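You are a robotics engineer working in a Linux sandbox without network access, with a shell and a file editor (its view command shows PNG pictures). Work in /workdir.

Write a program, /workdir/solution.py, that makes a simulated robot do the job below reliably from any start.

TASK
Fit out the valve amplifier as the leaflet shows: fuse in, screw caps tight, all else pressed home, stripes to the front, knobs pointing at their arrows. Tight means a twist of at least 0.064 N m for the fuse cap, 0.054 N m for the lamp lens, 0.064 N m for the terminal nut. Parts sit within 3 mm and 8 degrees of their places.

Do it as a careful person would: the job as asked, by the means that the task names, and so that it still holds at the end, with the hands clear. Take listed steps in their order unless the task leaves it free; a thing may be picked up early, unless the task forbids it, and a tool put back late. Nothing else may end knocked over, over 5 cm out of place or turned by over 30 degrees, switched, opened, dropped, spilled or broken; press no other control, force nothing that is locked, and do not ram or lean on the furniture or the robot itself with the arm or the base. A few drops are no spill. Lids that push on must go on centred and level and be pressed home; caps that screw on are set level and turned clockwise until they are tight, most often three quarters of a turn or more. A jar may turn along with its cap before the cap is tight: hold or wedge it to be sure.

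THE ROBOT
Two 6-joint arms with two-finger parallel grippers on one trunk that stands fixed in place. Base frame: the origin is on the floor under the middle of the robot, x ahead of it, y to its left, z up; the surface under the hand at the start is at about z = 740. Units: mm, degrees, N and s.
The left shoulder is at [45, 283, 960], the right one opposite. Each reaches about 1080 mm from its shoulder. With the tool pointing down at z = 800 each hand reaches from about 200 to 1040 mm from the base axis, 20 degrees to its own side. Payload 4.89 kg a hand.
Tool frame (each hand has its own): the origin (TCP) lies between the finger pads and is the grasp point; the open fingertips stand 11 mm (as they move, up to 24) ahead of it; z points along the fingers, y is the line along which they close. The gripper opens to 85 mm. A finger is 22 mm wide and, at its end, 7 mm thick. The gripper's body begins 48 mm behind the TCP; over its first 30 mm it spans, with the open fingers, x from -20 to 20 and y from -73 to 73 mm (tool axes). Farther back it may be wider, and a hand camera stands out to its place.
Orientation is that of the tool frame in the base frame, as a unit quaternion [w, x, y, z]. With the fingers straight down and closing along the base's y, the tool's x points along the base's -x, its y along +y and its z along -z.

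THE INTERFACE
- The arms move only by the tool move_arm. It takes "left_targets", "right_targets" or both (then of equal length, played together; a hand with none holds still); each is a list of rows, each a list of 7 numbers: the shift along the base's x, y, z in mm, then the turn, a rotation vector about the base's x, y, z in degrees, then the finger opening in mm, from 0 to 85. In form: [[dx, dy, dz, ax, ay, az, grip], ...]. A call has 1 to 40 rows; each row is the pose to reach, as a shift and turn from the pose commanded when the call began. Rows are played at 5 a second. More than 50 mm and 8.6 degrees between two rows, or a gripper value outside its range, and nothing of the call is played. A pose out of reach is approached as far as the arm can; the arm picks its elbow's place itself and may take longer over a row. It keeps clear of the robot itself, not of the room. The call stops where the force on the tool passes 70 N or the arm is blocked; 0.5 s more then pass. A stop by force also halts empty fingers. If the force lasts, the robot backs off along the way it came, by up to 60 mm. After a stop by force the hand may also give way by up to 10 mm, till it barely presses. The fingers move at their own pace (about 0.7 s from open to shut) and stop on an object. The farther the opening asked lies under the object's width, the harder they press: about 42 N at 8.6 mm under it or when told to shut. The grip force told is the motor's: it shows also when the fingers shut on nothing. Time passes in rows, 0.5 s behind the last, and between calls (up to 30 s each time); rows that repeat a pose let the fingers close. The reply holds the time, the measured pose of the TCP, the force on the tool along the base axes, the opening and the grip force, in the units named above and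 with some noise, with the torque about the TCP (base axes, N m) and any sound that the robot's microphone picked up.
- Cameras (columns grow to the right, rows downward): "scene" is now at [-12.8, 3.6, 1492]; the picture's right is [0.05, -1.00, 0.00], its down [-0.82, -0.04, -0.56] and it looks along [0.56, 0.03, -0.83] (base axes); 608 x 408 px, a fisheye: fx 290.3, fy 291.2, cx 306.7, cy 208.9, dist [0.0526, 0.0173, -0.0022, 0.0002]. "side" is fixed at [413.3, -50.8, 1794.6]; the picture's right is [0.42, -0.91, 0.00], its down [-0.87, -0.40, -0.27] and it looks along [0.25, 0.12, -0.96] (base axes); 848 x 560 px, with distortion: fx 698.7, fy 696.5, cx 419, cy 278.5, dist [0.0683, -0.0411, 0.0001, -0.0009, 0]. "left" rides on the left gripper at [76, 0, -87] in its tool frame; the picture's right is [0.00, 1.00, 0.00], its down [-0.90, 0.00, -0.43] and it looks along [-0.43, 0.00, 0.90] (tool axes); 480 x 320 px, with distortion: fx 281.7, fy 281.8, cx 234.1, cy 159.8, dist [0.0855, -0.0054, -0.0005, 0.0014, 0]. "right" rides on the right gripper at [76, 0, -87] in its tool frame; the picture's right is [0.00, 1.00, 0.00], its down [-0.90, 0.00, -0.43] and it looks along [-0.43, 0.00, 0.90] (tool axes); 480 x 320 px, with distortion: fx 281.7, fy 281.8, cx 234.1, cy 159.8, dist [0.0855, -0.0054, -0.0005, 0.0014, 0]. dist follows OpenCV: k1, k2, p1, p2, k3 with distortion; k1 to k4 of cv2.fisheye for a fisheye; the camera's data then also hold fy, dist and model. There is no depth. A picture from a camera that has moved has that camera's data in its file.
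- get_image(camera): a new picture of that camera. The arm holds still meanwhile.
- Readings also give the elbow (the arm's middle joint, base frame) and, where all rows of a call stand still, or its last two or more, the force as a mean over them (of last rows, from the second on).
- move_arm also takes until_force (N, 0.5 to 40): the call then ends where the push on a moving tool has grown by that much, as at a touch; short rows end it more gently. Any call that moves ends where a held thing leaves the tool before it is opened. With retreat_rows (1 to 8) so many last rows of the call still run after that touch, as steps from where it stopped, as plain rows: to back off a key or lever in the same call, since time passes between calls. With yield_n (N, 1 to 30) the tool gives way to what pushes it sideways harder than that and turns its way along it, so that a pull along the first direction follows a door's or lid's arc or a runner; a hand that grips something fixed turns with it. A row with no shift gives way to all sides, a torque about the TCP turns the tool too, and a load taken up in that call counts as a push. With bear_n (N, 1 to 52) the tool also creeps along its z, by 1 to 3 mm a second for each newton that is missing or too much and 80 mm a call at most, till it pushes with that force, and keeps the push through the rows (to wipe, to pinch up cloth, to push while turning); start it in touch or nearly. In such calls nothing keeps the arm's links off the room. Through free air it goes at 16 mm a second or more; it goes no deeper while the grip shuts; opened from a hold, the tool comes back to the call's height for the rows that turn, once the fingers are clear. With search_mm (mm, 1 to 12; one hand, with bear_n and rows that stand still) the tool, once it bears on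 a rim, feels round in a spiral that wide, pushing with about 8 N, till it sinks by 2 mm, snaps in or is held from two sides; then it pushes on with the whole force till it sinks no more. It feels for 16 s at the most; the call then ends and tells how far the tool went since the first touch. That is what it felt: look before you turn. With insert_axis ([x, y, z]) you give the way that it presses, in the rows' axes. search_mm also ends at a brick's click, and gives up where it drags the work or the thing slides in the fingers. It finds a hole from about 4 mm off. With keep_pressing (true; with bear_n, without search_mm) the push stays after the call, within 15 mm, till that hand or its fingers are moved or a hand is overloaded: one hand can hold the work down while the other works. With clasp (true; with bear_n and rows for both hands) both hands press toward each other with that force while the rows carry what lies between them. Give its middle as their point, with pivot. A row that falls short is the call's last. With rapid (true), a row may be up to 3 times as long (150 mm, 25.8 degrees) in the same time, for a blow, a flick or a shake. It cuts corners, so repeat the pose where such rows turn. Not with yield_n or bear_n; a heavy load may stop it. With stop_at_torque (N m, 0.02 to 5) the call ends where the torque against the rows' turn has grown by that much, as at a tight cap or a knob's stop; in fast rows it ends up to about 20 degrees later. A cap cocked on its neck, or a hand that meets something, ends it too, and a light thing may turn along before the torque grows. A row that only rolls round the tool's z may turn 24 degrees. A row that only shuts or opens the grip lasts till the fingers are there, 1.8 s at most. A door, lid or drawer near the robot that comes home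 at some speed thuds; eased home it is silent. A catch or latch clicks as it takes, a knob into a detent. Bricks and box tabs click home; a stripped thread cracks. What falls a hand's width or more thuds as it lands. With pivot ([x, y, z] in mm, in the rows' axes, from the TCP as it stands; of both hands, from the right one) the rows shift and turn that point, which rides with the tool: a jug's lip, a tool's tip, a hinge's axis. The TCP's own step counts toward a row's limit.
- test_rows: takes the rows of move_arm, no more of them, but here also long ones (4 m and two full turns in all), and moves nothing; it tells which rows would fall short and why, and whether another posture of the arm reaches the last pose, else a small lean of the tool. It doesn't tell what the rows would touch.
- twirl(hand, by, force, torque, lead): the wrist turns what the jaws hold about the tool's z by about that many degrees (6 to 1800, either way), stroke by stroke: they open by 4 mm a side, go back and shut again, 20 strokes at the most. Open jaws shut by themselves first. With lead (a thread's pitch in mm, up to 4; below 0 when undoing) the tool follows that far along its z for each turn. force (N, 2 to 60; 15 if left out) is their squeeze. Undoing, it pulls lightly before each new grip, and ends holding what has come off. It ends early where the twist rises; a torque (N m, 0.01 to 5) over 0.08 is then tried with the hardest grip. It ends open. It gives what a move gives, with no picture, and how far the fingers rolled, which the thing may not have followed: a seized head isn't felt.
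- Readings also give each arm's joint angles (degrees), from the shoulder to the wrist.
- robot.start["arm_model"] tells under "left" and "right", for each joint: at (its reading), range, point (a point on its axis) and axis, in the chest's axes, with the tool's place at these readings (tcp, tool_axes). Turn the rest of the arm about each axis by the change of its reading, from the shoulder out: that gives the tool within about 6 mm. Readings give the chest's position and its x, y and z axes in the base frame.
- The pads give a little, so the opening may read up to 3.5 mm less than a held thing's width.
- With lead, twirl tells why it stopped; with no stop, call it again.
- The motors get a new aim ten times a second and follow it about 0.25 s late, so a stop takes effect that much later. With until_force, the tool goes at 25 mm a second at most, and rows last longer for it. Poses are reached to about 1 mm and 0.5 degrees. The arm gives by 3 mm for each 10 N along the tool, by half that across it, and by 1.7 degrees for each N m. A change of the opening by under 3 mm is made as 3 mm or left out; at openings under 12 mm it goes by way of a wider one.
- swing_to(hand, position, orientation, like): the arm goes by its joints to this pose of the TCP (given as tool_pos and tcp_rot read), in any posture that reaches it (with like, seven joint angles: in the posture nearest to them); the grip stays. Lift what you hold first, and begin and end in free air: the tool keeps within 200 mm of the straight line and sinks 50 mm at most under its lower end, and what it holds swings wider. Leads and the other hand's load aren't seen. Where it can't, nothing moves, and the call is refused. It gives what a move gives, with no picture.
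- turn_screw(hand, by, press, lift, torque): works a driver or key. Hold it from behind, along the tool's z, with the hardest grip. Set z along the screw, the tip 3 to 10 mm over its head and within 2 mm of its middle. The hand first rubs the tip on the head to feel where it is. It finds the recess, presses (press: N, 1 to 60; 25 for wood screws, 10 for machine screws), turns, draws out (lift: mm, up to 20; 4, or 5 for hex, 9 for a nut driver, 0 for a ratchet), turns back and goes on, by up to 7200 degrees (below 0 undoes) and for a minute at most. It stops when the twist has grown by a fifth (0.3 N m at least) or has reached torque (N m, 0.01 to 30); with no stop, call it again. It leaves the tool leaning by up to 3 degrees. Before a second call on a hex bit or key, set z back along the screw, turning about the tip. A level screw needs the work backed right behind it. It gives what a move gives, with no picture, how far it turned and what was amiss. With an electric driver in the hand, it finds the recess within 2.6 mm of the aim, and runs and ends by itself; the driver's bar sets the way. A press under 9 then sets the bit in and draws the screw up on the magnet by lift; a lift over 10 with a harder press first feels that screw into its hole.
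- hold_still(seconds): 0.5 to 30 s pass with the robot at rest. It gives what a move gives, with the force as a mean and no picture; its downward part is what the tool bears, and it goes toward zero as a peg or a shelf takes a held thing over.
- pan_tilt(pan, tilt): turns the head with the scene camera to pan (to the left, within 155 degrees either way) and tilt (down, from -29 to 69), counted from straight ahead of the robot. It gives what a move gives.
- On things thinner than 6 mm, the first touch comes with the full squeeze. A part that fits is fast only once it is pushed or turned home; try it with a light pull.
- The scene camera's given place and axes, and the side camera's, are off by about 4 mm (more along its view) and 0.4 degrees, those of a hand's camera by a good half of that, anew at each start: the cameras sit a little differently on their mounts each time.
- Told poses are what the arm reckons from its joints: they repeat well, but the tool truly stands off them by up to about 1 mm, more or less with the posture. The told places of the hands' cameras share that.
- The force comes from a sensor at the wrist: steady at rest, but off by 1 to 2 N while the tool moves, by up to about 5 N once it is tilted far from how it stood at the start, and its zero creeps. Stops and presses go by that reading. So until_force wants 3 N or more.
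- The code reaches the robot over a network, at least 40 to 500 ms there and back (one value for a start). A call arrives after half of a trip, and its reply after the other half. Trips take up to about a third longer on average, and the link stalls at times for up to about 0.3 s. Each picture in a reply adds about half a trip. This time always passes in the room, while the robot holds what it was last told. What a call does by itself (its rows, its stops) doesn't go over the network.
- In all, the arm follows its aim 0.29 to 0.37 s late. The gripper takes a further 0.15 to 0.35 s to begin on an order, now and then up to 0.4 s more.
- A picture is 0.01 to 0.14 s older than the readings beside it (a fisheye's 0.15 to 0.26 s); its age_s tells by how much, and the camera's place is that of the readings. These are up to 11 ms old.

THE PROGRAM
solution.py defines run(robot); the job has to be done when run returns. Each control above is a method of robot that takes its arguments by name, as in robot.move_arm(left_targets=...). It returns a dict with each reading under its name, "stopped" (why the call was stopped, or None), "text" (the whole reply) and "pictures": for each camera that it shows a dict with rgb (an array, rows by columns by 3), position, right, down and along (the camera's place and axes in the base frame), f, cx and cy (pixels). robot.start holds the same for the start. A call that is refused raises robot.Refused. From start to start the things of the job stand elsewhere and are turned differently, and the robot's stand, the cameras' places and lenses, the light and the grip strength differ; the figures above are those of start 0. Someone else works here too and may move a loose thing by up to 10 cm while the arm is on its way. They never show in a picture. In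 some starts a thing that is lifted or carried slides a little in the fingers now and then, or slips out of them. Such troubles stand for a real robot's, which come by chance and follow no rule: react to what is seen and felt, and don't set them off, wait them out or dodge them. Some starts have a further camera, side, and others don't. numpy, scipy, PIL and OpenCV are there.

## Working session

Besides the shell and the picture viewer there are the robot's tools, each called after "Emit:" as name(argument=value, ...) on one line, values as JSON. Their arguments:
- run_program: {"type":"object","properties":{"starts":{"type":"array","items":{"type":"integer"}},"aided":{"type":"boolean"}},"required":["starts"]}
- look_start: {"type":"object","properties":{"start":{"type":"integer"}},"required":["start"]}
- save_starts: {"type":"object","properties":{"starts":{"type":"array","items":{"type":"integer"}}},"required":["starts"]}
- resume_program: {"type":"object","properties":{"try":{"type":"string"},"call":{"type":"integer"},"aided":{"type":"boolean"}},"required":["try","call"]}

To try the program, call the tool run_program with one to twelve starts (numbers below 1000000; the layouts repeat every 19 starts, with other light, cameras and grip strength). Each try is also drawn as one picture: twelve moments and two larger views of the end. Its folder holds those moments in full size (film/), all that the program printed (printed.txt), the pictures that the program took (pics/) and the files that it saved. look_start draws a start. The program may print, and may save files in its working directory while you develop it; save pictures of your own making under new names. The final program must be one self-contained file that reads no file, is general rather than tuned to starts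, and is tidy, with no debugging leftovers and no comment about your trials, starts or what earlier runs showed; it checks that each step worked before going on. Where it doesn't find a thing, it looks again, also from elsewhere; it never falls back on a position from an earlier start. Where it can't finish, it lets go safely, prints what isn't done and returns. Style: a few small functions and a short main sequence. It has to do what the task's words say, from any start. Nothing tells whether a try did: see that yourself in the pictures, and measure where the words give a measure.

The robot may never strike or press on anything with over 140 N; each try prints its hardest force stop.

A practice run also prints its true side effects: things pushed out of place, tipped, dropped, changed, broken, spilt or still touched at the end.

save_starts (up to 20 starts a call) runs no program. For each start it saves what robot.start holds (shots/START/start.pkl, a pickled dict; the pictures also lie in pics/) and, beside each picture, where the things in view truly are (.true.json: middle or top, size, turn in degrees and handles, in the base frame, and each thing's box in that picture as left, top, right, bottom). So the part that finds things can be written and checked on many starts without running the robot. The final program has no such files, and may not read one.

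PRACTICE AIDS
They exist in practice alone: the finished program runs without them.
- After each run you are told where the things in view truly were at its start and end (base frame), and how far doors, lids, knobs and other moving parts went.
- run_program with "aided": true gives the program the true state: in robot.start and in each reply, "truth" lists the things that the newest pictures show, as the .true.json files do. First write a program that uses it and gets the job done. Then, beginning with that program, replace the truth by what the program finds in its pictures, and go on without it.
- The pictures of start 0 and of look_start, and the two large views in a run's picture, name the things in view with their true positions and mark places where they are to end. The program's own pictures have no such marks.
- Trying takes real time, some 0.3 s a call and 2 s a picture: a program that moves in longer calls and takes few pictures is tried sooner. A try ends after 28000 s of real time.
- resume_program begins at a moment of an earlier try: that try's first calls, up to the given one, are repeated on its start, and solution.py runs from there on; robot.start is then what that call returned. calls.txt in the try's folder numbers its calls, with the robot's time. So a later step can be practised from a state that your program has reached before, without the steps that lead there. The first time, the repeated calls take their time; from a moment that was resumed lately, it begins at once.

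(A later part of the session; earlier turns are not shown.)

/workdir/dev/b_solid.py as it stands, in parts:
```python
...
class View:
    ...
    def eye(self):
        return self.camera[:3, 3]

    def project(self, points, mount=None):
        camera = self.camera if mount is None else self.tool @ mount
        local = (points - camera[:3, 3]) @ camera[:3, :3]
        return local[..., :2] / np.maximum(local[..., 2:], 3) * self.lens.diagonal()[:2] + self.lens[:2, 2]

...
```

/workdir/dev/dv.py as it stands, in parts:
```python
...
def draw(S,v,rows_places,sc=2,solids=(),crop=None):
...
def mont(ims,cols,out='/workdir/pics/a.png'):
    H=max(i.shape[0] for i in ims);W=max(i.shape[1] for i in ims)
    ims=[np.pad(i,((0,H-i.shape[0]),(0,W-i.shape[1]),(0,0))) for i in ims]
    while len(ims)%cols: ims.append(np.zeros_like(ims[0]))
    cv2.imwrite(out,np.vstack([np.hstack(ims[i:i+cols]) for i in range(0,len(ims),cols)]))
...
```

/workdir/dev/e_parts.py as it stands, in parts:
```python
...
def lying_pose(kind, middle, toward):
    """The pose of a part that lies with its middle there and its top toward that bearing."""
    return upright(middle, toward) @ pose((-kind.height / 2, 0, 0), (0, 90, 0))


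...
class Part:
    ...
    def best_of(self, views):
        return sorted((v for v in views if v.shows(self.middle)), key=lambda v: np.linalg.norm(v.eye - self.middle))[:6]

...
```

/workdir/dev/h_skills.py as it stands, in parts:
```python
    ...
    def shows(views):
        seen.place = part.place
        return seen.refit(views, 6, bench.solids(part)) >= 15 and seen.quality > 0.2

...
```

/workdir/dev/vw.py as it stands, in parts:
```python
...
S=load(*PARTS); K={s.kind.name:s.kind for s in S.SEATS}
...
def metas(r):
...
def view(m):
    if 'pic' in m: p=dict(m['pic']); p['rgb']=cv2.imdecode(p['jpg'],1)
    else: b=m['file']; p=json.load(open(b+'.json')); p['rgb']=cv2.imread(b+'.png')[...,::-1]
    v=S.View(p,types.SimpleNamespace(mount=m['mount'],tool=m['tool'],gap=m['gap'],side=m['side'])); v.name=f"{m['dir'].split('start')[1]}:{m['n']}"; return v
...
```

```bash
cd /workdir/dev; cat h_skills.py i_main.py
```

```text
# ---------------------------------------------------------------- looking closely

PLAIN = 0.3     # the contrast from which a stripe or pointer counts as seen


def locate(bench, part, views):
    """Correct a loose part's pose by close views, or else by one more from above."""
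    def shows(views):
        seen.place = part.place
        return seen.refit(views, 6, bench.solids(part)) >= 15 and seen.quality > 0.2

    seen = replace(part)
    if not shows(views) and not shows([bench.look_at(part.middle, UP, 150, part)]):
        bench.doubts.append(replace(part))
        raise Trouble(f"the {part.kind.name} is not where it was seen")
    part.place = seen.place


def read_mark(part, view, solids, held=False):
    """Turn a standing part's pose to where the view shows its mark; returns how squarely that was seen, 0 to 1."""
    if part.lies or part.inverted or not part.kind.mark:
        return 0
    contrast, turn = part.mark_in(view, solids)
    turned = part.place @ upright(0, turn)
    square = abs(unit((view.eye - part.middle)[:2]) @ turned[:2, 0]) * (contrast > PLAIN)
    doubt = 3.5 if held and square > 0.6 else 0 if square > 0.8 else 12
    if square > 0 and (abs(turn) > doubt or not part.keyed):
        part.place, part.keyed = turned, True
    return square


def has_slid(arm, view):
    """Whether the view shows a short held part to have slid in the fingers; if so, its pose is corrected."""
    part = arm.load
    moves = np.c_[[spoke(arm.stance[3]), UP, 0.15 * arm.tool[:3, 1]], np.zeros((3, 3))]
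    place, quality, _ = fit([view], lambda eye: lathe_outline(part.kind.profile, eye), pose(-4 * UP) @ part.place, moves, 12)
    slide, ray = (place - part.place)[:3, 3], unit(part.middle - view.eye)
    if part.kind.height > 30 or quality < 0.4 or np.linalg.norm(slide - 0.7 * (slide @ ray) * ray) < 2.8:
        return False
    part.place, part.keyed = place, False
    return True


def find_mark(bench, part):
    """Go round a standing part until its mark has been seen from straight ahead."""
    front, glimpses = bearing(np.array([300, 0, 0]) - part.middle), 0
    for angle in (0, 120, -120, 60, -60, 180, 0):
        side = part.place[:3, 0] if part.keyed else spoke(front + angle)
        if part.kind.flats:
            side = 0.4 * side * np.sign(side @ spoke(front))
        view = bench.look_at(part.middle, UP + 1.2 * side, 150, part)
        locate(bench, part, [view])
        square = read_mark(part, view, bench.solids(part))
        glimpses += square > 0
        if square > 0.8 or glimpses > 1:
            return
    bench.doubts.append(replace(part))
    raise Trouble(f"the mark of the {part.kind.name} is not to be seen")


def find_bottom(bench, part):
    """Look at both ends of a lying part: its top is the plainer one."""
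    views = [bench.look_at(part.middle, UP + side * part.place[:3, 2], 160, part) for side in (-1, 1)]
    locate(bench, part, views)
    part.place = max(part.place, part.flipped(), key=lambda place: Part(part.kind, place).pattern(views, bench.solids(part)))


def refit_chassis(bench, view, covers):
    """The chassis's pose as this very view shows it, which takes out the arm's own error."""
    covers = covers + [solid for solid in bench.solids()[1:]]
    moves = np.vstack([SLIDING, SHIFTS[2]]) * [[1], [1], [0.3], [0.4]]
    chassis, quality, seen = fit([view], lambda eye: DECK_MARKS, bench.chassis, moves, 3, covers=covers)
    if seen > 25 and quality < 0.3:
        raise Trouble("the chassis is not where it was seen")
    return chassis if seen > 25 else bench.chassis


# ---------------------------------------------------------------- handling

# Tries at getting a part in: a shift ahead and aside, a turn, and how to feel about there, if at all.
NEAR_DABS = [(x, y, 0, None) for x, y in ((0, 0), (1.3, 0), (-1.3, 0), (0, 1.3), (0, -1.3))]
HOLE_DABS = [(x, y, 0, None) for x, y in sorted(product((0, 2, -2, 4, -4), (0, 2, -2)), key=np.linalg.norm)]
TURNED_DABS = [(0, 0, turn, None) for turn in (5, -5, 10, -10)]
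SEARCHES = [(0, 0, 0, Arm.search), (0, 0, 0, partial(Arm.search, spread=6))]
TALL_DABS = [HOLE_DABS[0], *TURNED_DABS[:2], *HOLE_DABS[1:5], *TURNED_DABS[2:], *HOLE_DABS[5:11], SEARCHES[0]]
TRIES = {CAPACITOR: SEARCHES + [(0, 0, turn, Arm.search) for turn in (7, -7)], RECTIFIER: TALL_DABS, OUTPUT: TALL_DABS,
         DRIVER: NEAR_DABS + [(x, y, -48, Arm.sweep) for x, y, *_ in NEAR_DABS] + SEARCHES[:1]}


def take_hold(bench, part, move):
    """Shut the fingers on the part as planned; declines if a last look shows it to lie otherwise."""
    arm, planned = move.arm, replace(part)
    arm.tried = np.vstack([arm.tried, move.pick, move.pick * [1, 1, 1, 1, -1] + [0, 0, 0, 180, 0]])
    bench.travel(arm, backed(move.pick, standoff(move.pick, move.opening, part.top)), move.opening)
    view = arm.look()
    locate(bench, part, [view])
    read_mark(part, view, bench.solids(part))
    if np.linalg.norm(part.middle - planned.middle) > 3 or np.linalg.norm(turn_between(planned.place, part.place)) > 8:
        arm.tried = arm.tried[:-2]
        return False
    pick = stance_of(part.place @ inverse(planned.place) @ tool_pose(move.pick))
    bench.travel(arm, backed(pick, standoff(pick, move.opening, part.top)), move.opening)
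    if arm.feel(pick, 6, 4):
        raise Trouble(f"the fingers met something on their way to the {part.kind.name}")
    arm.set_grip(0)
    if not -4.5 < arm.gap - move.width < 3:
        arm.set_grip(move.opening)
        bench.doubts.append(replace(part))
        raise Trouble(f"the fingers did not close on the {part.kind.name}")
    bench.loose.remove(part)
    arm.load, arm.origin = part, settled(part, pick)
    arm.hold = pose(carry(inverse(arm.tool), pick[:3]) * [1, 0, 1]) @ inverse(tool_pose(pick)) @ arm.origin
    return True


def lift(arm):
    if arm.feel(raised(arm.stance, arm.load.lift), 30, 4):
        raise Trouble(f"the {arm.load.kind.name} sticks")


def lower_into(arm, place, tries, slack, snaps=False):
    """Feel the held part down till it is within slack of the place, or has snapped in, or stands caught there."""
    def height():
        return arm.stance[2] - goal[2]

    def is_down():
        return arm.snapped or -3 < height() < slack

    kind, hover = arm.load.kind, arm.stance[2]
    for ahead, aside, turn, feel_about in tries:
        shift = upright(0, arm.stance[3])[:3, :2] @ (ahead, aside)
        goal = arm.stance_for(pose(shift) @ place @ upright(0, turn))
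        arm.glide(raised(goal, hover - goal[2]))
        arm.snapped = False
        touch = arm.sink(goal[2], 9 if snaps and kind.pins else 5)
        caught = not is_down() and arm.is_caught()
        if feel_about and not (caught or is_down()):
            feel_about(arm)
            caught = not is_down() and height() < touch - 2 and arm.is_caught()
        if snaps and (caught or is_down()) and not arm.snapped:
            caught &= height() - 1.5 > arm.sink(goal[2], 18, 1)
        if caught or is_down():
            return
        arm.rise(hover - arm.stance[2])
    arm.load.keyed = False
    raise Trouble(f"the {kind.name} does not go in")


def release(bench, arm, place):
    """Leave the held part at this pose: open the fingers, and draw them back gently."""
    part, arm.load = arm.load, None
    part.place, part.keyed = place, part.keyed and not part.lies
    bench.loose.append(part)
    arm.set_grip(max(arm.gap + 9, 15))
    arm.glide(backed(arm.stance, standoff(arm.stance, arm.gap, part.top)), 3 if part.lies else 15)


def set_down(bench, arm, place):
    """Stand or lay the held part on the table, or put its pins in a hole of the rack."""
    rest, goal = Part(arm.load.kind, place), arm.stance_for(place)
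    bench.travel(arm, raised(goal, rest.lift))
    if rest.lift > 14:
        lower_into(arm, place, HOLE_DABS, 7)
    else:
        arm.sink(goal[2] - 6, 4)
    release(bench, arm, pose((arm.load.middle - rest.middle) * [1, 1, 0]) @ place)


def screw_tight(bench, arm, seat):
    """Turn the held part down its thread until the twist has risen in two strokes running."""
    part, arm.load, stops = arm.load, None, 0
    bench.loose.append(part)
    for _ in range(int(360 * (seat.turns + 3) / STROKE)):
        stops = stops + 1 if arm.stroke(part.kind.lead) else 0
        if stops == 2:
            part.place, part.seated = seat.place(bench.chassis), True
            return arm.rise(standoff(arm.stance, arm.gap, part.top + seat.slack))
    raise Trouble(f"the {part.kind.name} does not screw down")


def install(bench, arm, seat, target):
    """Bring the held part into its seat and make it fast."""
    part = arm.load
    bench.travel(arm, raised(arm.stance_for(seat.place(bench.chassis, target)), seat.hover))
    view = arm.look()
    if part.kind.pins:
        read_mark(part, view, [], held=True)
    slid = has_slid(arm, view)
    arm.hold = inverse(arm.tool) @ part.place
    if slid:
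        return set_down(bench, arm, arm.origin)
    home = seat.place(refit_chassis(bench, view, part.solids()), target)
    bench.attempts[seat] += 1
    lower_into(arm, home, TRIES.get(part.kind, SEARCHES), seat.slack, seat.snaps)
    if seat.turns:
        screw_tight(bench, arm, seat)
    else:
        part.seated = True
        release(bench, arm, home)


def fingertip_over(bench, point, solids, way=0 * UP):
    """The arm and the stance that best set the shut fingertips on the point and can go that way from there."""
    heading, lean = np.array(list(product(range(0, 360, 15), (0, 8, -8, 16, -16, 25, -25))), float).T
    stances = np.c_[np.tile(point, (len(lean), 1)), heading, lean]
    stances[:, :3] -= (tool_pose(stances)[:, :3, 0] * 9 * np.sign(lean)[:, None])
    stances, options = backed(stances, fingertip(0)), []
    for arm in bench.arms:
        room = np.min([bench.room(arm, stances + np.r_[shift, 0, 0], 0, solids) for shift in (-2 * UP, 30 * UP, way)], 0)
        cost = crowding(room) + arm.strain(stances) + np.abs(lean) + 4 * (arm is not bench.active)
        cost += np.abs(wrap(heading - arm.stance[3])) / 200 + np.abs(spoke(heading + 90) @ way) / 5
        options.append((cost.min(), arm, stances[cost.argmin()]))
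    cost, arm, stance = min(options, key=lambda option: option[0])
    if not np.isfinite(cost):
        raise Trouble("no fingertip gets there")
    return arm, stance


def press(bench, part, seat, force):
    """Press on the top of the part in its seat; returns how far above home it stands."""
    top = carry(seat.place(bench.chassis), UP * seat.kind.height)
    arm, stance = fingertip_over(bench, top, [s for s in bench.solids(part) if s.distance(top) > 12])
    bench.travel(arm, raised(stance, seat.slack + 15), 0)
    height = arm.sink(stance[2], force)
    arm.rise(seat.slack + 15 - height)
    return height


def is_home(bench, part, seat):
    """Feel whether the seated part is home, pressing it there if it is a push fit, and see where a knob points."""
    for force in (25, 36) if seat.snaps else (4,):
        height = press(bench, part, seat, force)
        if height < 3:
            break
    if height < -3:
        bench.loose.remove(part)
        raise Trouble(f"the {part.kind.name} is not in its seat")
    if part.kind is KNOB:
        find_mark(bench, part)
    part.seated = height < 3 and (part.kind is not KNOB or abs(turn_between(seat.place(bench.chassis), part.place)[2]) < 5)
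    part.place = pose(UP * height * (height > 3)) @ part.place
    return part.seated


def inspect(bench):
    """Look over the fitted parts. Those that do not show plainly have to be checked again."""
    middle = carry(bench.chassis, UP * DECK)
    views = [bench.look_at(middle, UP + bench.chassis[:3, :3] @ side, 230) for side in ((-0.3, -0.5, 0), (0.3, -0.5, 0), (0, 0.3, 0))]
    for seat in [seat for seat in bench.fitted if seat.kind not in (FUSE, DRIVER)]:
        seen = Part(seat.kind, seat.place(bench.chassis))
        seen.refit(views, 0, [solid for solid in bench.solids() if np.hypot(*(solid.at[:2, 3] - seen.middle[:2])) > 5])
        if seen.quality < 0.28:
            bench.fitted.remove(seat)
            bench.loose.append(Part(seat.kind, seat.place(bench.chassis), keyed=True, seated=True))


def roll_out(bench, part):
    """Roll a hemmed-in part toward more room, under the shut fingertips."""
    def room_toward(way):
        points = part.middle + np.array([far * way + high * UP for far in (20, 40, 60) for high in (0, 70)])
        return np.minimum(clearance(solids, points, enough=80), bench.clutter.distance(points)).sum()

    solids = bench.solids(part)
    way = max(spoke(bearing(part.place[:3, 2]) + np.array([90, -90])), key=room_toward)
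    start = part.middle + UP * part.kind.radius - 7 * way
    arm, stance = fingertip_over(bench, start, solids, 30 * way)
    bench.travel(arm, raised(stance, 20), 0)
    arm.sink(stance[2], 3, 1)
    arm.feel(arm.stance + np.r_[30 * way - UP, 0, 0], 12)
    arm.rise(20)
    part.place = nudged(part.place, np.r_[11 * way, 0, 0, 0])


def let_go(bench):
    """After a trouble: put back what the hand holds, and draw the hand clear."""
    arm = bench.active
    if arm is None:
        return
    with suppress(Trouble):
        ways = [raised(arm.stance, 20)] if arm.load else [backed(arm.stance, 40), raised(arm.stance, 40)]
        arm.feel(max(ways, key=lambda stance: min(arm.leeway(stance), 0)), 20, 5)
    with suppress(Trouble):
        if arm.load:
            set_down(bench, arm, arm.origin)
    with suppress(Trouble):
        if arm.load:
            arm.sink(TABLE, 4, 3)
            release(bench, arm, arm.load.place)


# ---------------------------------------------------------------- the job

def advance(bench, part, seat):
    """Bring the part into its seat, or else one step nearer to it. Tells whether the part was moved."""
    plans = ((regrasps, first_move(bench, part, seat, regrasps, bench.solids(part))) for regrasps in range(3))
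    regrasps, move = next((plan for plan in plans if plan[1]), (0, None))
    if move is None and not part.lies:
        bench.doubts.append(replace(part))
        raise Trouble(f"the {part.kind.name} cannot be brought to its seat")
    if move is None:
        roll_out(bench, part)
    elif not take_hold(bench, part, move):
        return False
    elif seat.turns and seat.holds(part, bench.chassis):
        screw_tight(bench, move.arm, seat)
    elif regrasps:
        lift(move.arm)
        set_down(bench, move.arm, move.target)
    else:
        lift(move.arm)
        install(bench, move.arm, seat, move.target)
    return True


def fill(bench, seat):
    """See one part home in this seat."""
    parts = [part for part in bench.loose if part.kind is seat.kind]
    if not parts:
        raise Trouble(f"no {seat.kind.name} is to be seen")
    part = min(parts, key=lambda part: (not seat.holds(part, bench.chassis), bench.doubts_on(part), part.lies, part.middle[0]))
    moved = True
    if bench.attempts[seat] % 3 == 2 and part.kind in (FUSE_CAP, CAPACITOR, CAN) and part.place[2, 3] < TABLE + DECK - 5:
        part.place = part.flipped()     # it has failed twice, so it may be standing on its head
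    for _ in range(12):
        if part.seated and is_home(bench, part, seat):
            bench.loose.remove(part)
            return bench.fitted.append(seat)
        if part.lies and moved:
            find_bottom(bench, part)
        elif part.kind.mark and not (part.lies or part.inverted or part.keyed):
            find_mark(bench, part)
        moved = advance(bench, part, seat)
    raise Trouble(f"the {seat.kind.name} does not get home")


def fill_all(bench):
    for seat in SEATS:
        if seat not in bench.fitted:
            fill(bench, seat)


def run(robot):
    bench = Bench(robot)
    for _ in range(20):
        try:
            bench.survey()
            fill_all(bench)
            inspect(bench)
            fill_all(bench)
            break
        except (Trouble, robot.Refused) as trouble:
            print(f"Looking again: {trouble}.")
            let_go(bench)
    for arm in bench.arms:
        with suppress(Trouble):
            bench.park(arm)
    undone = [seat.kind.name for seat in SEATS if seat not in bench.fitted]
    print("Not done: " + ", ".join(undone) if undone else "The amplifier is fitted out.")
```

```bash
cd /workdir/dev; cat z_dev.py st.py vw.py ctx.sh short.sh; grep "survey ->" ../runs/037_start153/log.txt | head -2; ls ../runs/037_start153 | head -30
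```

```text
# ================================================================ DEV ONLY
import pickle, json, os, sys, time, traceback, functools
np.set_printoptions(precision=1, suppress=True, linewidth=200)
CFG = json.load(open('/workdir/dev/cfg.json'))
LOG = open('log.txt', 'w'); META = open('views.pkl', 'wb')
class D: n = 0; t = 0; depth = 0; truth = []; bench = None; troubles = 0; T0 = time.time(); tag = ''
def log(*a): print(f'{D.n:4d} {D.t:6.0f} ' + ' ' * D.depth, *a, file=LOG, flush=True)
NAMES = {'knob': 'pointer knob', 'capacitor': 'filter capacitor', 'fuse': 'cartridge fuse', 'rectifier': 'rectifier valve'}
def centre(p): return carry(p.place, UP * (p.kind.height - p.kind.pins) / 2)
def vs(p):
    name = NAMES.get(p.kind.name, p.kind.name)
    ts = [t for t in D.truth if t['name'] == name or ('nut' in name and 'nut' in t['name'])]
    s = f"{p.kind.name} {centre(p)} {'L%.0f' % bearing(p.place[:3, 2]) if p.lies else 'S%.0f' % bearing(p.place[:3, 0])} q{p.quality:.2f}"
    if ts:
        t = min(ts, key=lambda t: np.linalg.norm(t['centre'] - centre(p)))
        s += f" | err {centre(p) - t['centre']} " + (f"yaw {t['yaw']:.0f}" if p.lies else f"dyaw {wrap(bearing(p.place[:3, 0]) - 90 - t['yaw']):.0f}") + f" tilt {t['tilt']}"
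    return s
class Proxy:
    def __init__(s, r): s.r = r; s.start = r.start; s.Refused = r.Refused
    def __getattr__(s, k):
        f = getattr(s.r, k)
        def g(**o):
            r = f(**o); D.n += 1; D.t = r.get('t', D.t)
            if k == 'get_image': D.truth = r.get('truth', []); p = dict(r['pictures'][o['camera']]); p['jpg'] = cv2.imencode('.jpg', p.pop('rgb'), [cv2.IMWRITE_JPEG_QUALITY, 98, cv2.IMWRITE_JPEG_SAMPLING_FACTOR, cv2.IMWRITE_JPEG_SAMPLING_FACTOR_444])[1]; D.pic = p
            if r.get('heard'): log('heard', r['heard'])
            if k == 'twirl': log('twirl', r[o['hand'] + '_contact_force'], r.get('fingers rolled'), r.get('strokes'), (r['stopped'] or '')[:80], r[o['hand'] + '_tool_pos'], r[o['hand'] + '_joint angles'][-1])
            elif 'stop_at_torque' in o: s_ = [k for k in o if 'targ' in k][0][:-7]; log('sweep', r[s_ + 'tool_pos'], r[s_ + 'contact_force'], r[s_ + 'moment'], r[s_ + 'joint angles'][-1], (r['stopped'] or '')[:90])
            elif 'search_mm' in o: log('search', [k for k in o if 'targ' in k][0][:1], r[[k for k in o if 'targ' in k][0][:-7] + 'tool_pos'], r[[k for k in o if 'targ' in k][0][:-7] + 'contact_force'], (r['stopped'] or '').split(':')[-1].split(';')[0], [v for k, v in r.items() if 'went' in k])
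            elif r.get('stopped') and 'until_force' not in o: log('STOP', r['stopped'][:200])
            D.last = r
            return r
        return g
def watch(owner, name, before=None, after=None):
    f = getattr(owner, name) if owner else globals()[name]
    @functools.wraps(f)
    def g(*a, **o):
        if before: log(name, before(*a, **o)); D.depth += 1
        old, D.tag = D.tag, name if not owner else D.tag
        try: r = f(*a, **o)
        finally: D.depth -= bool(before); D.tag = old
        if after:
            s = after(r, *a, **o)
            if s is not None: log(name, '->', s)
        return r
    setattr(owner, name, g) if owner else globals().__setitem__(name, g)
def dump(p): return p.kind.name, p.place.copy()
def _look(v, arm):
    b = D.bench
    pickle.dump(dict(n=D.n, pic=D.pic, side=arm.side, tool=arm.tool, gap=arm.gap, mount=arm.mount, tag=D.tag, truth=D.truth, chassis=b.chassis, rack=b.rack,
                     loose=[dump(p) for p in b.loose], fitted=[SEATS.index(s) for s in b.fitted], load=arm.load and dump(arm.load)), META); META.flush()
def _fill(b, seat):
    D.bench = b
    st = dict(n=D.n, chassis=b.chassis, rack=b.rack, cloud=b.cloud, area=b.area.points, loose=[(*dump(p), p.keyed) for p in b.loose], fitted=[SEATS.index(s) for s in b.fitted],
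              arms=[(a.mount, a.grip) for a in b.arms], active=b.active and b.arms.index(b.active))
    pickle.dump(st, open(f'state{D.n}.pkl', 'wb'))
    return f'=========== {SEATS.index(seat)} {seat.kind.name} real {time.time() - D.T0:.0f} cpu {time.process_time():.0f}'
def _let(b):
    D.troubles += 1; e = sys.exc_info()[1]
    log('TROUBLE', e, [f'{f.name}' for f in traceback.extract_tb(e.__traceback__) if f.name != 'g'])
    log('last reply:', D.last['text'][:300].replace('\n', ' '))
    if D.troubles > CFG.get('troubles', 3): raise SystemExit
    return ''
def _chassis(r, b, v, c):
    t = [t for t in D.truth if 'chassis' in t['name']]
    return f"{(r - b.chassis)[:3, 3]} {wrap(bearing(r[:3, 0]) - bearing(b.chassis[:3, 0])):.1f} q{D.fit[1]:.2f} n{D.fit[2]}" + (f" err {r[:2, 3] - t[0]['centre'][:2]}" if t else '') + ' HELD ' + vs(v.arm.load) + f' gap {v.arm.gap}'
def _init(r, b, robot): D.bench = b
watch(Bench, '__init__', None, _init)
watch(Arm, 'look', None, _look)
watch(None, 'fit', None, lambda r, *a, **o: setattr(D, 'fit', r))
watch(Bench, 'survey', lambda b: '', lambda r, b: f"chassis {b.chassis[:2, 3]} {bearing(b.chassis[:3, 0]):.1f} rack {b.rack[:2, 3]} {bearing(b.rack[:3, 0]):.1f} cloud {len(b.cloud)} " + '; '.join(f"{p.kind.name} {p.middle[0]:.0f},{p.middle[1]:.0f}{'L' * int(p.lies)} {p.score:.2f}*{p.quality:.2f}" for p in b.loose if p.score).replace('screening ', ''))
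watch(Bench, 'merit', None, lambda r, b, p, v: f'{p.kind.name} {p.middle} {p.lies} {r:.2f}' if r > .05 else None)
watch(None, 'fill', _fill)
watch(None, 'let_go', _let)
watch(Part, 'refit', None, lambda r, p, *a, **o: f'{vs(p)} n{r}' if D.tag in ('locate', 'inspect') else None)
watch(None, 'locate'); watch(None, 'find_mark', lambda *a: ''); watch(None, 'find_bottom', lambda *a: '', lambda r, b, p: vs(p))
watch(Part, 'mark_in', None, lambda r, *a: f'{r[0]:.2f} {r[1]:.1f}')
watch(Part, 'pattern', None, lambda r, *a: f'{r}'[:5])
watch(None, 'refit_chassis', None, _chassis)
watch(None, 'is_home', None, lambda r, b, p, s: f'{r} ' + vs(p))
watch(None, 'take_hold', lambda b, p, m: f'{m.arm.side} {m.pick} w{m.width:.0f} o{m.opening:.0f} c{m.cost:.1f} to {m.target[:3, 3]}')
watch(None, 'set_down', lambda b, a, p: f'{a.stance_for(p)}')
watch(None, 'install', lambda *a: '')
watch(None, 'has_slid', None, lambda r, a, v: ('SLID ' + vs(a.load)) if r else None)
watch(None, 'roll_out', lambda b, p: vs(p))
watch(Arm, 'sink', None, lambda r, a, l, f, *x: f"{r:.1f} F{f} {a.stance} {D.last[a.side + '_contact_force']}")
watch(None, 'press', lambda *a: ''); watch(None, 'inspect', lambda *a: '')
_play = Arm.follow; D.forces = []
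def play(a, *x, **o):
    r = _play(a, *x, **o); D.forces = D.forces[-2:] + [a.force]; return r
Arm.follow = play
watch(Arm, 'is_caught', None, lambda r, a: f'{r} {(D.forces[1] - D.forces[0]) @ a.tool[:3, 1]:.1f} {D.forces[0]} {D.forces[1]}')
_run = run
def run(robot):
    if CFG.get('state'):
        st = pickle.load(open(CFG['state'], 'rb')); K = {s.kind.name: s.kind for s in SEATS}; real = Bench.survey; D.n = st['n']
        def once(b):
            Bench.survey = real
            b.chassis, b.rack, b.cloud, b.area = st['chassis'], st['rack'], st['cloud'], Delaunay(st['area']); b.clutter = Clutter(b.cloud)
            b.loose = [Part(K[k], p, kd) for k, p, kd in st['loose']]; b.fitted = [SEATS[i] for i in st['fitted']]
            for a, (m, g) in zip(b.arms, st['arms']): a.mount, a.grip = m, g
            b.active = None if st['active'] is None else b.arms[st['active']]
        Bench.survey = once
    if CFG.get('seats'): SEATS[:] = [SEATS[i] for i in CFG['seats']]
    try: _run(Proxy(robot))
    except SystemExit: print('dev stop')
    except Exception: log(traceback.format_exc()); print(traceback.format_exc()[-400:])
    log(f'END real {time.time() - D.T0:.0f} cpu {time.process_time():.0f}')
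def _fake(r, b):
    for p, t in zip([p for p in b.loose if p.kind is DRIVER], CFG.pop('turn', ())): p.place = p.place @ upright(0, t)
watch(Bench, 'survey', None, _fake)
from vw import *
def state(r,i=0):
    fs=sorted(glob.glob(rd(r)+'/state*.pkl'),key=lambda f:int(f.split('state')[-1][:-4])); f=fs[i] if i<40 else rd(r)+f'/state{i}.pkl'
    st=pickle.load(open(f,'rb')); s=int(rd(r).split('start')[-1])
    rob=types.SimpleNamespace(start=pickle.load(open(f'/workdir/shots/{s%19}/start.pkl','rb'))); b=S.Bench(rob)
    b.chassis,b.rack,b.cloud,b.area=st['chassis'],st['rack'],st['cloud'],S.Delaunay(st['area']); c=b.cloud; b.cloud=c[(c[:,2]<940)|(S.cKDTree(c).query(c-100*S.UP)[0]<60)]; b.clutter=S.Clutter(b.cloud)
    b.loose=[S.Part(K[k],p,kd) for k,p,kd in st['loose']]; b.fitted=[S.SEATS[i] for i in st['fitted']]; return b
from dv import *
PARTS=('a_core','b_solid','c_things','d_arm','e_parts','f_bench','g_plan','h_skills','i_main')
S=load(*PARTS); K={s.kind.name:s.kind for s in S.SEATS}
def rd(r): return r if '/' in r else glob.glob(f'/workdir/runs/{r.split(":")[0].zfill(3)}_start{r.split(":")[1]}')[0]
def metas(r):
    f=open(rd(r)+'/views.pkl','rb'); out={}
    while True:
        try: m=pickle.load(f); m['dir']=rd(r); out[m['n']]=m
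        except EOFError: break
    if 'pic' in m: return out
    fs=[(f[:-5],json.load(open(f))) for f in sorted(glob.glob(rd(r)+'/pics/*_[lr]*t.json'),key=lambda f:int(os.path.basename(f).split('_')[0]))]; i=0
    for m in out.values():
        e=(m['tool']@S.MOUNT)[:3,3]; j=i
        while j<len(fs) and np.linalg.norm(e-fs[j][1]['position'])>1.5: j+=1
        if j<len(fs): m['file']=fs[j][0]; i=j+1
    return out
def view(m):
    if 'pic' in m: p=dict(m['pic']); p['rgb']=cv2.imdecode(p['jpg'],1)
    else: b=m['file']; p=json.load(open(b+'.json')); p['rgb']=cv2.imread(b+'.png')[...,::-1]
    v=S.View(p,types.SimpleNamespace(mount=m['mount'],tool=m['tool'],gap=m['gap'],side=m['side'])); v.name=f"{m['dir'].split('start')[1]}:{m['n']}"; return v
def parts(m): return [S.Part(K[k],p) for k,p in m['loose']+([m['load']] if m['load'] else [])]
def focus(m,v):
    if m['load']: return S.Part(K[m['load'][0]],m['load'][1])
    return min(parts(m),key=lambda p:np.linalg.norm(v.project(p.middle)-(240,140)))
def tile(m,over=True,size=300,sc=3,part=None):
    v=view(m); p=part or focus(m,v)
    return draw(S,v,[(lambda e:S.lathe_outline(p.kind.profile,e),p.place)] if over else [],sc,crop=(p.middle,size) if size else None)
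if __name__=='__main__':
    M=metas(sys.argv[1]); o=dict(a.split('=') for a in sys.argv[2:] if '=' in a); ns=[int(a) for a in sys.argv[2:] if '=' not in a]
    mont([tile(M[min(k for k in M if k>=n)],int(o.get('over',1)),int(o.get('size',300)),float(o.get('sc',3))) for n in ns],int(o.get('cols',4)))
#!/bin/bash
# ctx.sh run start [before]
f=/workdir/runs/$(printf %03d $1)_start$2/log.txt
grep -v "merit\|end_shade" $f | cut -c1-${4:-230} | grep -B${3:-14} -A1 "TROUBLE"
#!/bin/bash
grep -v "merit\|end_shade\|last reply" /workdir/runs/$(printf %03d $1)_start$2/log.txt | cut -c1-190 | sed -n ${3:-3},${4:-90}p | awk '{$1="";$2=""; print}' | sed 's/is_caught -> \(.\)[a-z]* \([-0-9.]*\).*/c\1/; s/sink -> \([-0-9.]*\) \(F[0-9]*\) \(\[[^]]*\]\).*/\1 \2/; s/sweep.*\] \([-0-9.]*\) *\(stop\)*.*/sw \1 \2/' | tr '\n' '|' ; echo
 136    214  survey -> chassis [638.9  44.8] -89.9 rack [598.6 299.9] -0.0 cloud 57679 red nut 581,-277 0.84*0.57; lamp lens 456,87 0.77*0.55; black nut 436,-226 0.64*0.62; knob 538,-236 0.61*0.64; knob 473,-61 0.62*0.59; knob 720,-193 0.59*0.58; capacitor 493,189L 0.53*0.55; capacitor 816,312L 0.45*0.53; can 478,-138L 0.48*0.34; can 428,-346L 0.48*0.28; fuse cap 672,-630 0.43*0.27
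 222    384  survey -> chassis [639.4  45.1] -89.9 rack [598.6 299.9] -0.1 cloud 57679 red nut 581,-277 0.84*0.57; lamp lens 456,87 0.78*0.57; black nut 436,-226 0.66*0.62; knob 538,-236 0.64*0.63; knob 473,-61 0.62*0.57; knob 720,-193 0.59*0.57; capacitor 492,189L 0.53*0.55; capacitor 816,312L 0.45*0.53; can 478,-137L 0.49*0.34; can 428,-347L 0.51*0.30; fuse cap 704,93 0.31*0.26
calls.txt
film
film.png
log.txt
pics
printed.txt
solution.py
state136.pkl
state157.pkl
state222.pkl
state291.pkl
state354.pkl
state432.pkl
state494.pkl
state556.pkl
views.pkl
```

```bash
cd /workdir/dev; sed -n 1,40p ../runs/037_start153/log.txt | cut -c1-200; cat dv.py; python - <<'E'
from st import *
M=metas('37:153')
for n in sorted(M)[:26]:
    m=M[n]; v=view(m); p=np.array([687,-150,749.]); print(n,m['side'],v.eye.round(),v.project(p).round(),v.shows(p))
E
```

```text
   0      0  survey 
 136    214   merit -> fuse cap [ 536.1 -236.   752.8] False 0.17
 136    214   merit -> fuse cap [ 672.  -629.5  752.8] False 0.06
 136    214   merit -> fuse cap [ 413.8 -360.9  752.8] False 0.11
 136    214   merit -> fuse cap [ 469.9 -157.2  749.1] True 0.12
 136    214   merit -> fuse cap [ 426.7 -362.1  749.1] True 0.09
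 136    214   merit -> fuse cap [ 657.6 -598.3  749.1] True 0.05
 136    214   merit -> lamp lens [455.8  86.7 748.8] False 0.42
 136    214   merit -> black nut [ 436.3 -225.7  748. ] False 0.39
 136    214   merit -> black nut [ 672.7 -631.1  748. ] False 0.09
 136    214   merit -> black nut [ 537.7 -231.8  748. ] False 0.15
 136    214   merit -> black nut [ 464.4 -157.4  747.6] True 0.07
 136    214   merit -> red nut [ 580.9 -277.3  748. ] False 0.48
 136    214   merit -> knob [472.8 -60.8 748. ] False 0.37
 136    214   merit -> knob [ 538.  -235.6  748. ] False 0.39
 136    214   merit -> knob [ 719.6 -193.3  748. ] False 0.34
 136    214   merit -> knob [ 437.4 -230.   748. ] False 0.15
 136    214   merit -> knob [752.3 542.9 748. ] False 0.06
 136    214   merit -> knob [ 462.1 -151.8  751. ] True 0.07
 136    214   merit -> capacitor [492.6 188.8 753.4] True 0.29
 136    214   merit -> capacitor [816.4 311.8 753.4] True 0.24
 136    214   merit -> screening can [ 427.8 -346.2  755. ] True 0.14
 136    214   merit -> screening can [ 478.1 -137.6  755. ] True 0.17
 136    214   merit -> screening can [465.6 540.  755. ] True 0.05
 136    214   merit -> screening can [558.2 583.7 755. ] True 0.06
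 136    214  survey -> chassis [638.9  44.8] -89.9 rack [598.6 299.9] -0.0 cloud 57679 red nut 581,-277 0.84*0.57; lamp lens 456,87 0.77*0.55; black nut 436,-226 0.64*0.62; knob 538,-236 0.61*0.64; kn
 136    214  fill =========== 0 fuse real 173 cpu 23
 136    214   take_hold left [493.6 334.  790.1 390.    0. ] w6 o20 c16.9 to [576.6 172.7 792. ]
 142    242    refit -> fuse [494.  334.1 760. ] S180 q0.65 | err [-1.   0.1  0. ] dyaw -0 tilt 0 n44
 145    249   install 
 149    254    refit_chassis -> [-0.1  0.6  0.6] 0.0 q0.91 n30 err [-1.2  0.4] HELD fuse [576.1 172.4 847.8] S120 q0.00 | err [-0.9 -0.6 -0.2] dyaw -0 tilt 1 gap 6.3
 151    261    sink -> -0.6 F5 [576.7 173.4 837.9 -29.5   0.4] [0.3, -0.2, 0.4]
 153    264   press 
 156    272    sink -> -0.4 F4 [577.6 172.3 847.5 -30.1  -0.3] [0.1, -0.2, 0.9]
 157    273   is_home -> True fuse [576.5 173.2 808.6] S120 q0.00 | err [ -0.5   0.2 -39.4] dyaw 0 tilt 1
 157    273  fill =========== 1 fuse cap real 203 cpu 25
 157    273   take_hold right [ 672.  -629.5  774.1  240.     0. ] w18 o32 c9.3 to [576.6 172.7 802. ]
 163    286    refit -> fuse cap [ 672.1 -630.3  752.8] S0 q0.21 | err [ -14.9 -480.3    3.8] dyaw 90 tilt 90 n66
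 164    289  TROUBLE the fingers met something on their way to the fuse cap ['run', 'fill_all', 'fill', 'advance', 'take_hold']
 164    289  last reply: t: 289.4 left_tool_pos: [279.4, 639.8, 1079.3] left_tcp_rot: [-0.003, -0.174, 0.985, 0.0] left_contact_force: [-0.1, -0.3, -0.6] left_moment: [0.03, -0.01, -0.01] left_finger_
import sys,pickle,json,glob,os,types
import numpy as np, cv2
np.set_printoptions(precision=2,suppress=True,linewidth=170)
def load(*parts):
    src=''.join(open(f'/workdir/dev/{p}.py').read() for p in parts)
    m=types.ModuleType('sol'); sys.modules['sol']=m; exec(compile(src,'sol','exec'),m.__dict__); return m
def truth(s):
    th={}
    for f in sorted(glob.glob(f'/workdir/shots/{s%19}/pics/*.true.json')):
        for t in json.load(open(f))['things']: th[(t['name'],tuple(t['centre']))]=t
    return list(th.values())
def views(S,pat,arms):
    out=[]
    for f in sorted(glob.glob(pat)):
        p=pickle.load(open(f,'rb')); side=p.get('side','right')
        a=arms.setdefault(side,types.SimpleNamespace(mount=S.MOUNT.copy(),side=side))
        a.tool=p['tool'] if 'tool' in p else S.pose(p['tcp'] if 'tcp' in p else p['position']-np.array([p['right'],p['down'],p['along']]).T@S.MOUNT[:3,:3].T@S.MOUNT[:3,3]); a.gap=p.get('gap',85)
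        v=S.View(p,a); v.name=os.path.basename(f)[:-4]; out.append(v)
    return out
def draw(S,v,rows_places,sc=2,solids=(),crop=None):
    im=v.rgb[...,::-1].clip(0,255).astype(np.uint8).copy(); im[~v.frame]=im[~v.frame]//2+[0,0,50]
    im=cv2.resize(im,None,fx=sc,fy=sc,interpolation=cv2.INTER_CUBIC)
    for s in solids:
        cv2.polylines(im,[cv2.convexHull(((v.project(s.corners())+.5)*sc-.5).round().astype(np.int32))],True,(255,255,0),1)
    for o,pl in rows_places:
        r=o(S.carry(S.inverse(pl),v.eye)) if callable(o) else o
        for u in (v.project(S.carry(pl,r[:,:3]))+.5)*sc-.5:
            if abs(u).max()<1e4: cv2.circle(im,tuple((u*8).round().astype(int)),6,(0,255,0),-1,cv2.LINE_AA,3)
    if crop is not None:
        c=((v.project(np.array(crop[0],float))+.5)*sc); im=cv2.getRectSubPix(im,(crop[1],crop[1]),tuple(c.round()))
    im=np.ascontiguousarray(im[::-1,::-1]); cv2.putText(im,getattr(v,'name',''),(3,12),0,.45,(0,255,255)); return im
def mont(ims,cols,out='/workdir/pics/a.png'):
    H=max(i.shape[0] for i in ims);W=max(i.shape[1] for i in ims)
    ims=[np.pad(i,((0,H-i.shape[0]),(0,W-i.shape[1]),(0,0))) for i in ims]
    while len(ims)%cols: ims.append(np.zeros_like(ims[0]))
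    cv2.imwrite(out,np.vstack([np.hstack(ims[i:i+cols]) for i in range(0,len(ims),cols)]))
def survey(S,s):
    cal=pickle.load(open('/workdir/dev/cal.pkl','rb')); arms={}
    vs=views(S,f'/workdir/runs/008_start{s}/s_*.pkl',arms)
    for k,a in arms.items(): a.mount=cal[s,k][0]
    return vs,cal[s,'left'][1],arms
def mosaic(S,vs,z=740,pitch=1.,low=(330,-560),high=(1080,560),hid=None):
    g=S.level_grid(low,high,z,pitch); acc=0;W=1e-12
    for i,v in enumerate(vs):
        c,m=S.top_view(v,g,None if hid is None else hid[i]); d=v.eye-g; w=m*(d[...,2]/np.linalg.norm(d,axis=-1))**30
        acc=acc+c*w[...,None]; W=W+w
    return acc/W[...,None],g
def show(im): return np.ascontiguousarray(im[::-1,::-1,::-1].clip(0,255).astype(np.uint8))
def one(S,f):
    p=pickle.load(open(f,'rb')); v=views(S,f,{})[0]; v.arm.mount=p['mount']; return v
def rect(S,v,pl,half=16,k=8,gam=.6):
    g=S.level_grid((-half,-half),(half,half),0,1/k); im=v.sample(v.project(S.carry(pl,g)))
    im=show(255*(im.clip(0,255)/255)**gam); cv2.putText(im,v.name,(2,12),0,.45,(0,255,255)); n=half*k
    cv2.line(im,(n,0),(n,2*n),(0,200,0)); cv2.line(im,(0,n),(2*n,n),(0,200,0)); return im
STARTS=[19,21,22,23,24,25,26,27,28,29,32,33,34,35,37]
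def rundir(s): return glob.glob(f'/workdir/runs/01[67]_start{s}')[0]
def survey(S,s,cal=True):
    arms={}; vs=views(S,rundir(s)+'/s_*.pkl',arms)
    if not cal: return vs,None,arms
    c=pickle.load(open('/workdir/dev/cal2.pkl','rb'))
    for k,a in arms.items(): a.mount=c[s,k][0]
    return vs,c[s,'left'][1],arms
def mosaic(S,vs,z=740,pitch=1.,low=(330,-560),high=(1080,560)):
    g=S.level_grid(low,high,z,pitch); acc=0;W=1e-30
    for v in vs:
        c=v.sample(v.project(g)); w=v.shows(g)*S.unit(v.eye-g)[...,2]**30
        acc=acc+c*w[...,None]; W=W+w
    return acc/W[...,None],g
4 left [ 365.  437. 1096.] [-130.  249.] False
7 left [ 364.  314. 1096.] [-51. 246.] False
9 left [ 365.  187. 1097.] [ 23. 249.] True
11 left [ 365.   61. 1097.] [102. 247.] False
13 left [ 553.   62. 1096.] [ 75. 138.] True
15 left [ 554.  187. 1096.] [-23. 137.] False
17 left [ 554.  312. 1097.] [-119.  135.] False
19 left [ 555.  437. 1097.] [-211.  139.] False
21 left [ 849.  426. 1097.] [152. 345.] False
23 left [ 843.  185. 1095.] [174. 263.] True
26 left [ 837.   75. 1097.] [ 383. -348.] False
28 left [ 505.   50. 1156.] [93. 20.] True
30 left [ 505.  151. 1156.] [25. 20.] True
32 left [ 505.  250. 1157.] [-49.  20.] False
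34 left [ 504.  349. 1156.] [-122.   18.] False
36 left [ 505.  450. 1156.] [-190.   19.] False
38 left [ 504.  551. 1156.] [-257.   20.] False
40 left [ 505.  649. 1157.] [-330.   22.] False
42 left [ 505.  749. 1157.] [-404.   18.] False
45 right [ 365. -435. 1097.] [415. 250.] False
47 right [ 364. -313. 1096.] [335. 248.] False
49 right [ 364. -187. 1097.] [257. 248.] True
51 right [ 364.  -62. 1097.] [177. 247.] True
53 right [ 556.  -63. 1097.] [168. 139.] True
55 right [ 555. -187. 1097.] [263. 137.] True
57 right [ 554. -312. 1097.] [358. 136.] True
```

```bash
cd /workdir/dev; python - <<'E'
from st import *
M=metas('37:153')
p=S.Part(S.FUSE_CAP,S.lying_pose(S.FUSE_CAP,np.array([687,-150,749.1]),0))
vs=[view(M[n]) for n in sorted(M)[:38]]
near=p.best_of(vs)
print([t for t in M[55]['truth'] if 'cap' in t['name']][:3])
ims=[draw(S,v,[],5,crop=(p.middle,400)) for v in near]
mont(ims,3)
E
```

```text
[{'name': 'filter capacitor', 'centre': [819.0, 307.0, 754.0], 'size': [27.0, 27.0, 65.0], 'yaw': 13.0, 'tilt': 90, 'foot_top_z': [737.0, 770.0]}, {'name': 'filter capacitor', 'centre': [498.0, 192.0, 754.0], 'size': [27.0, 27.0, 65.0], 'yaw': 126.0, 'tilt': 90, 'foot_top_z': [735.0, 773.0]}, {'name': 'fuse cap', 'centre': [687.0, -150.0, 749.0], 'size': [19.0, 19.0, 26.0], 'yaw': -180.0, 'tilt': 90, 'foot_top_z': [740.0, 759.0]}]
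```

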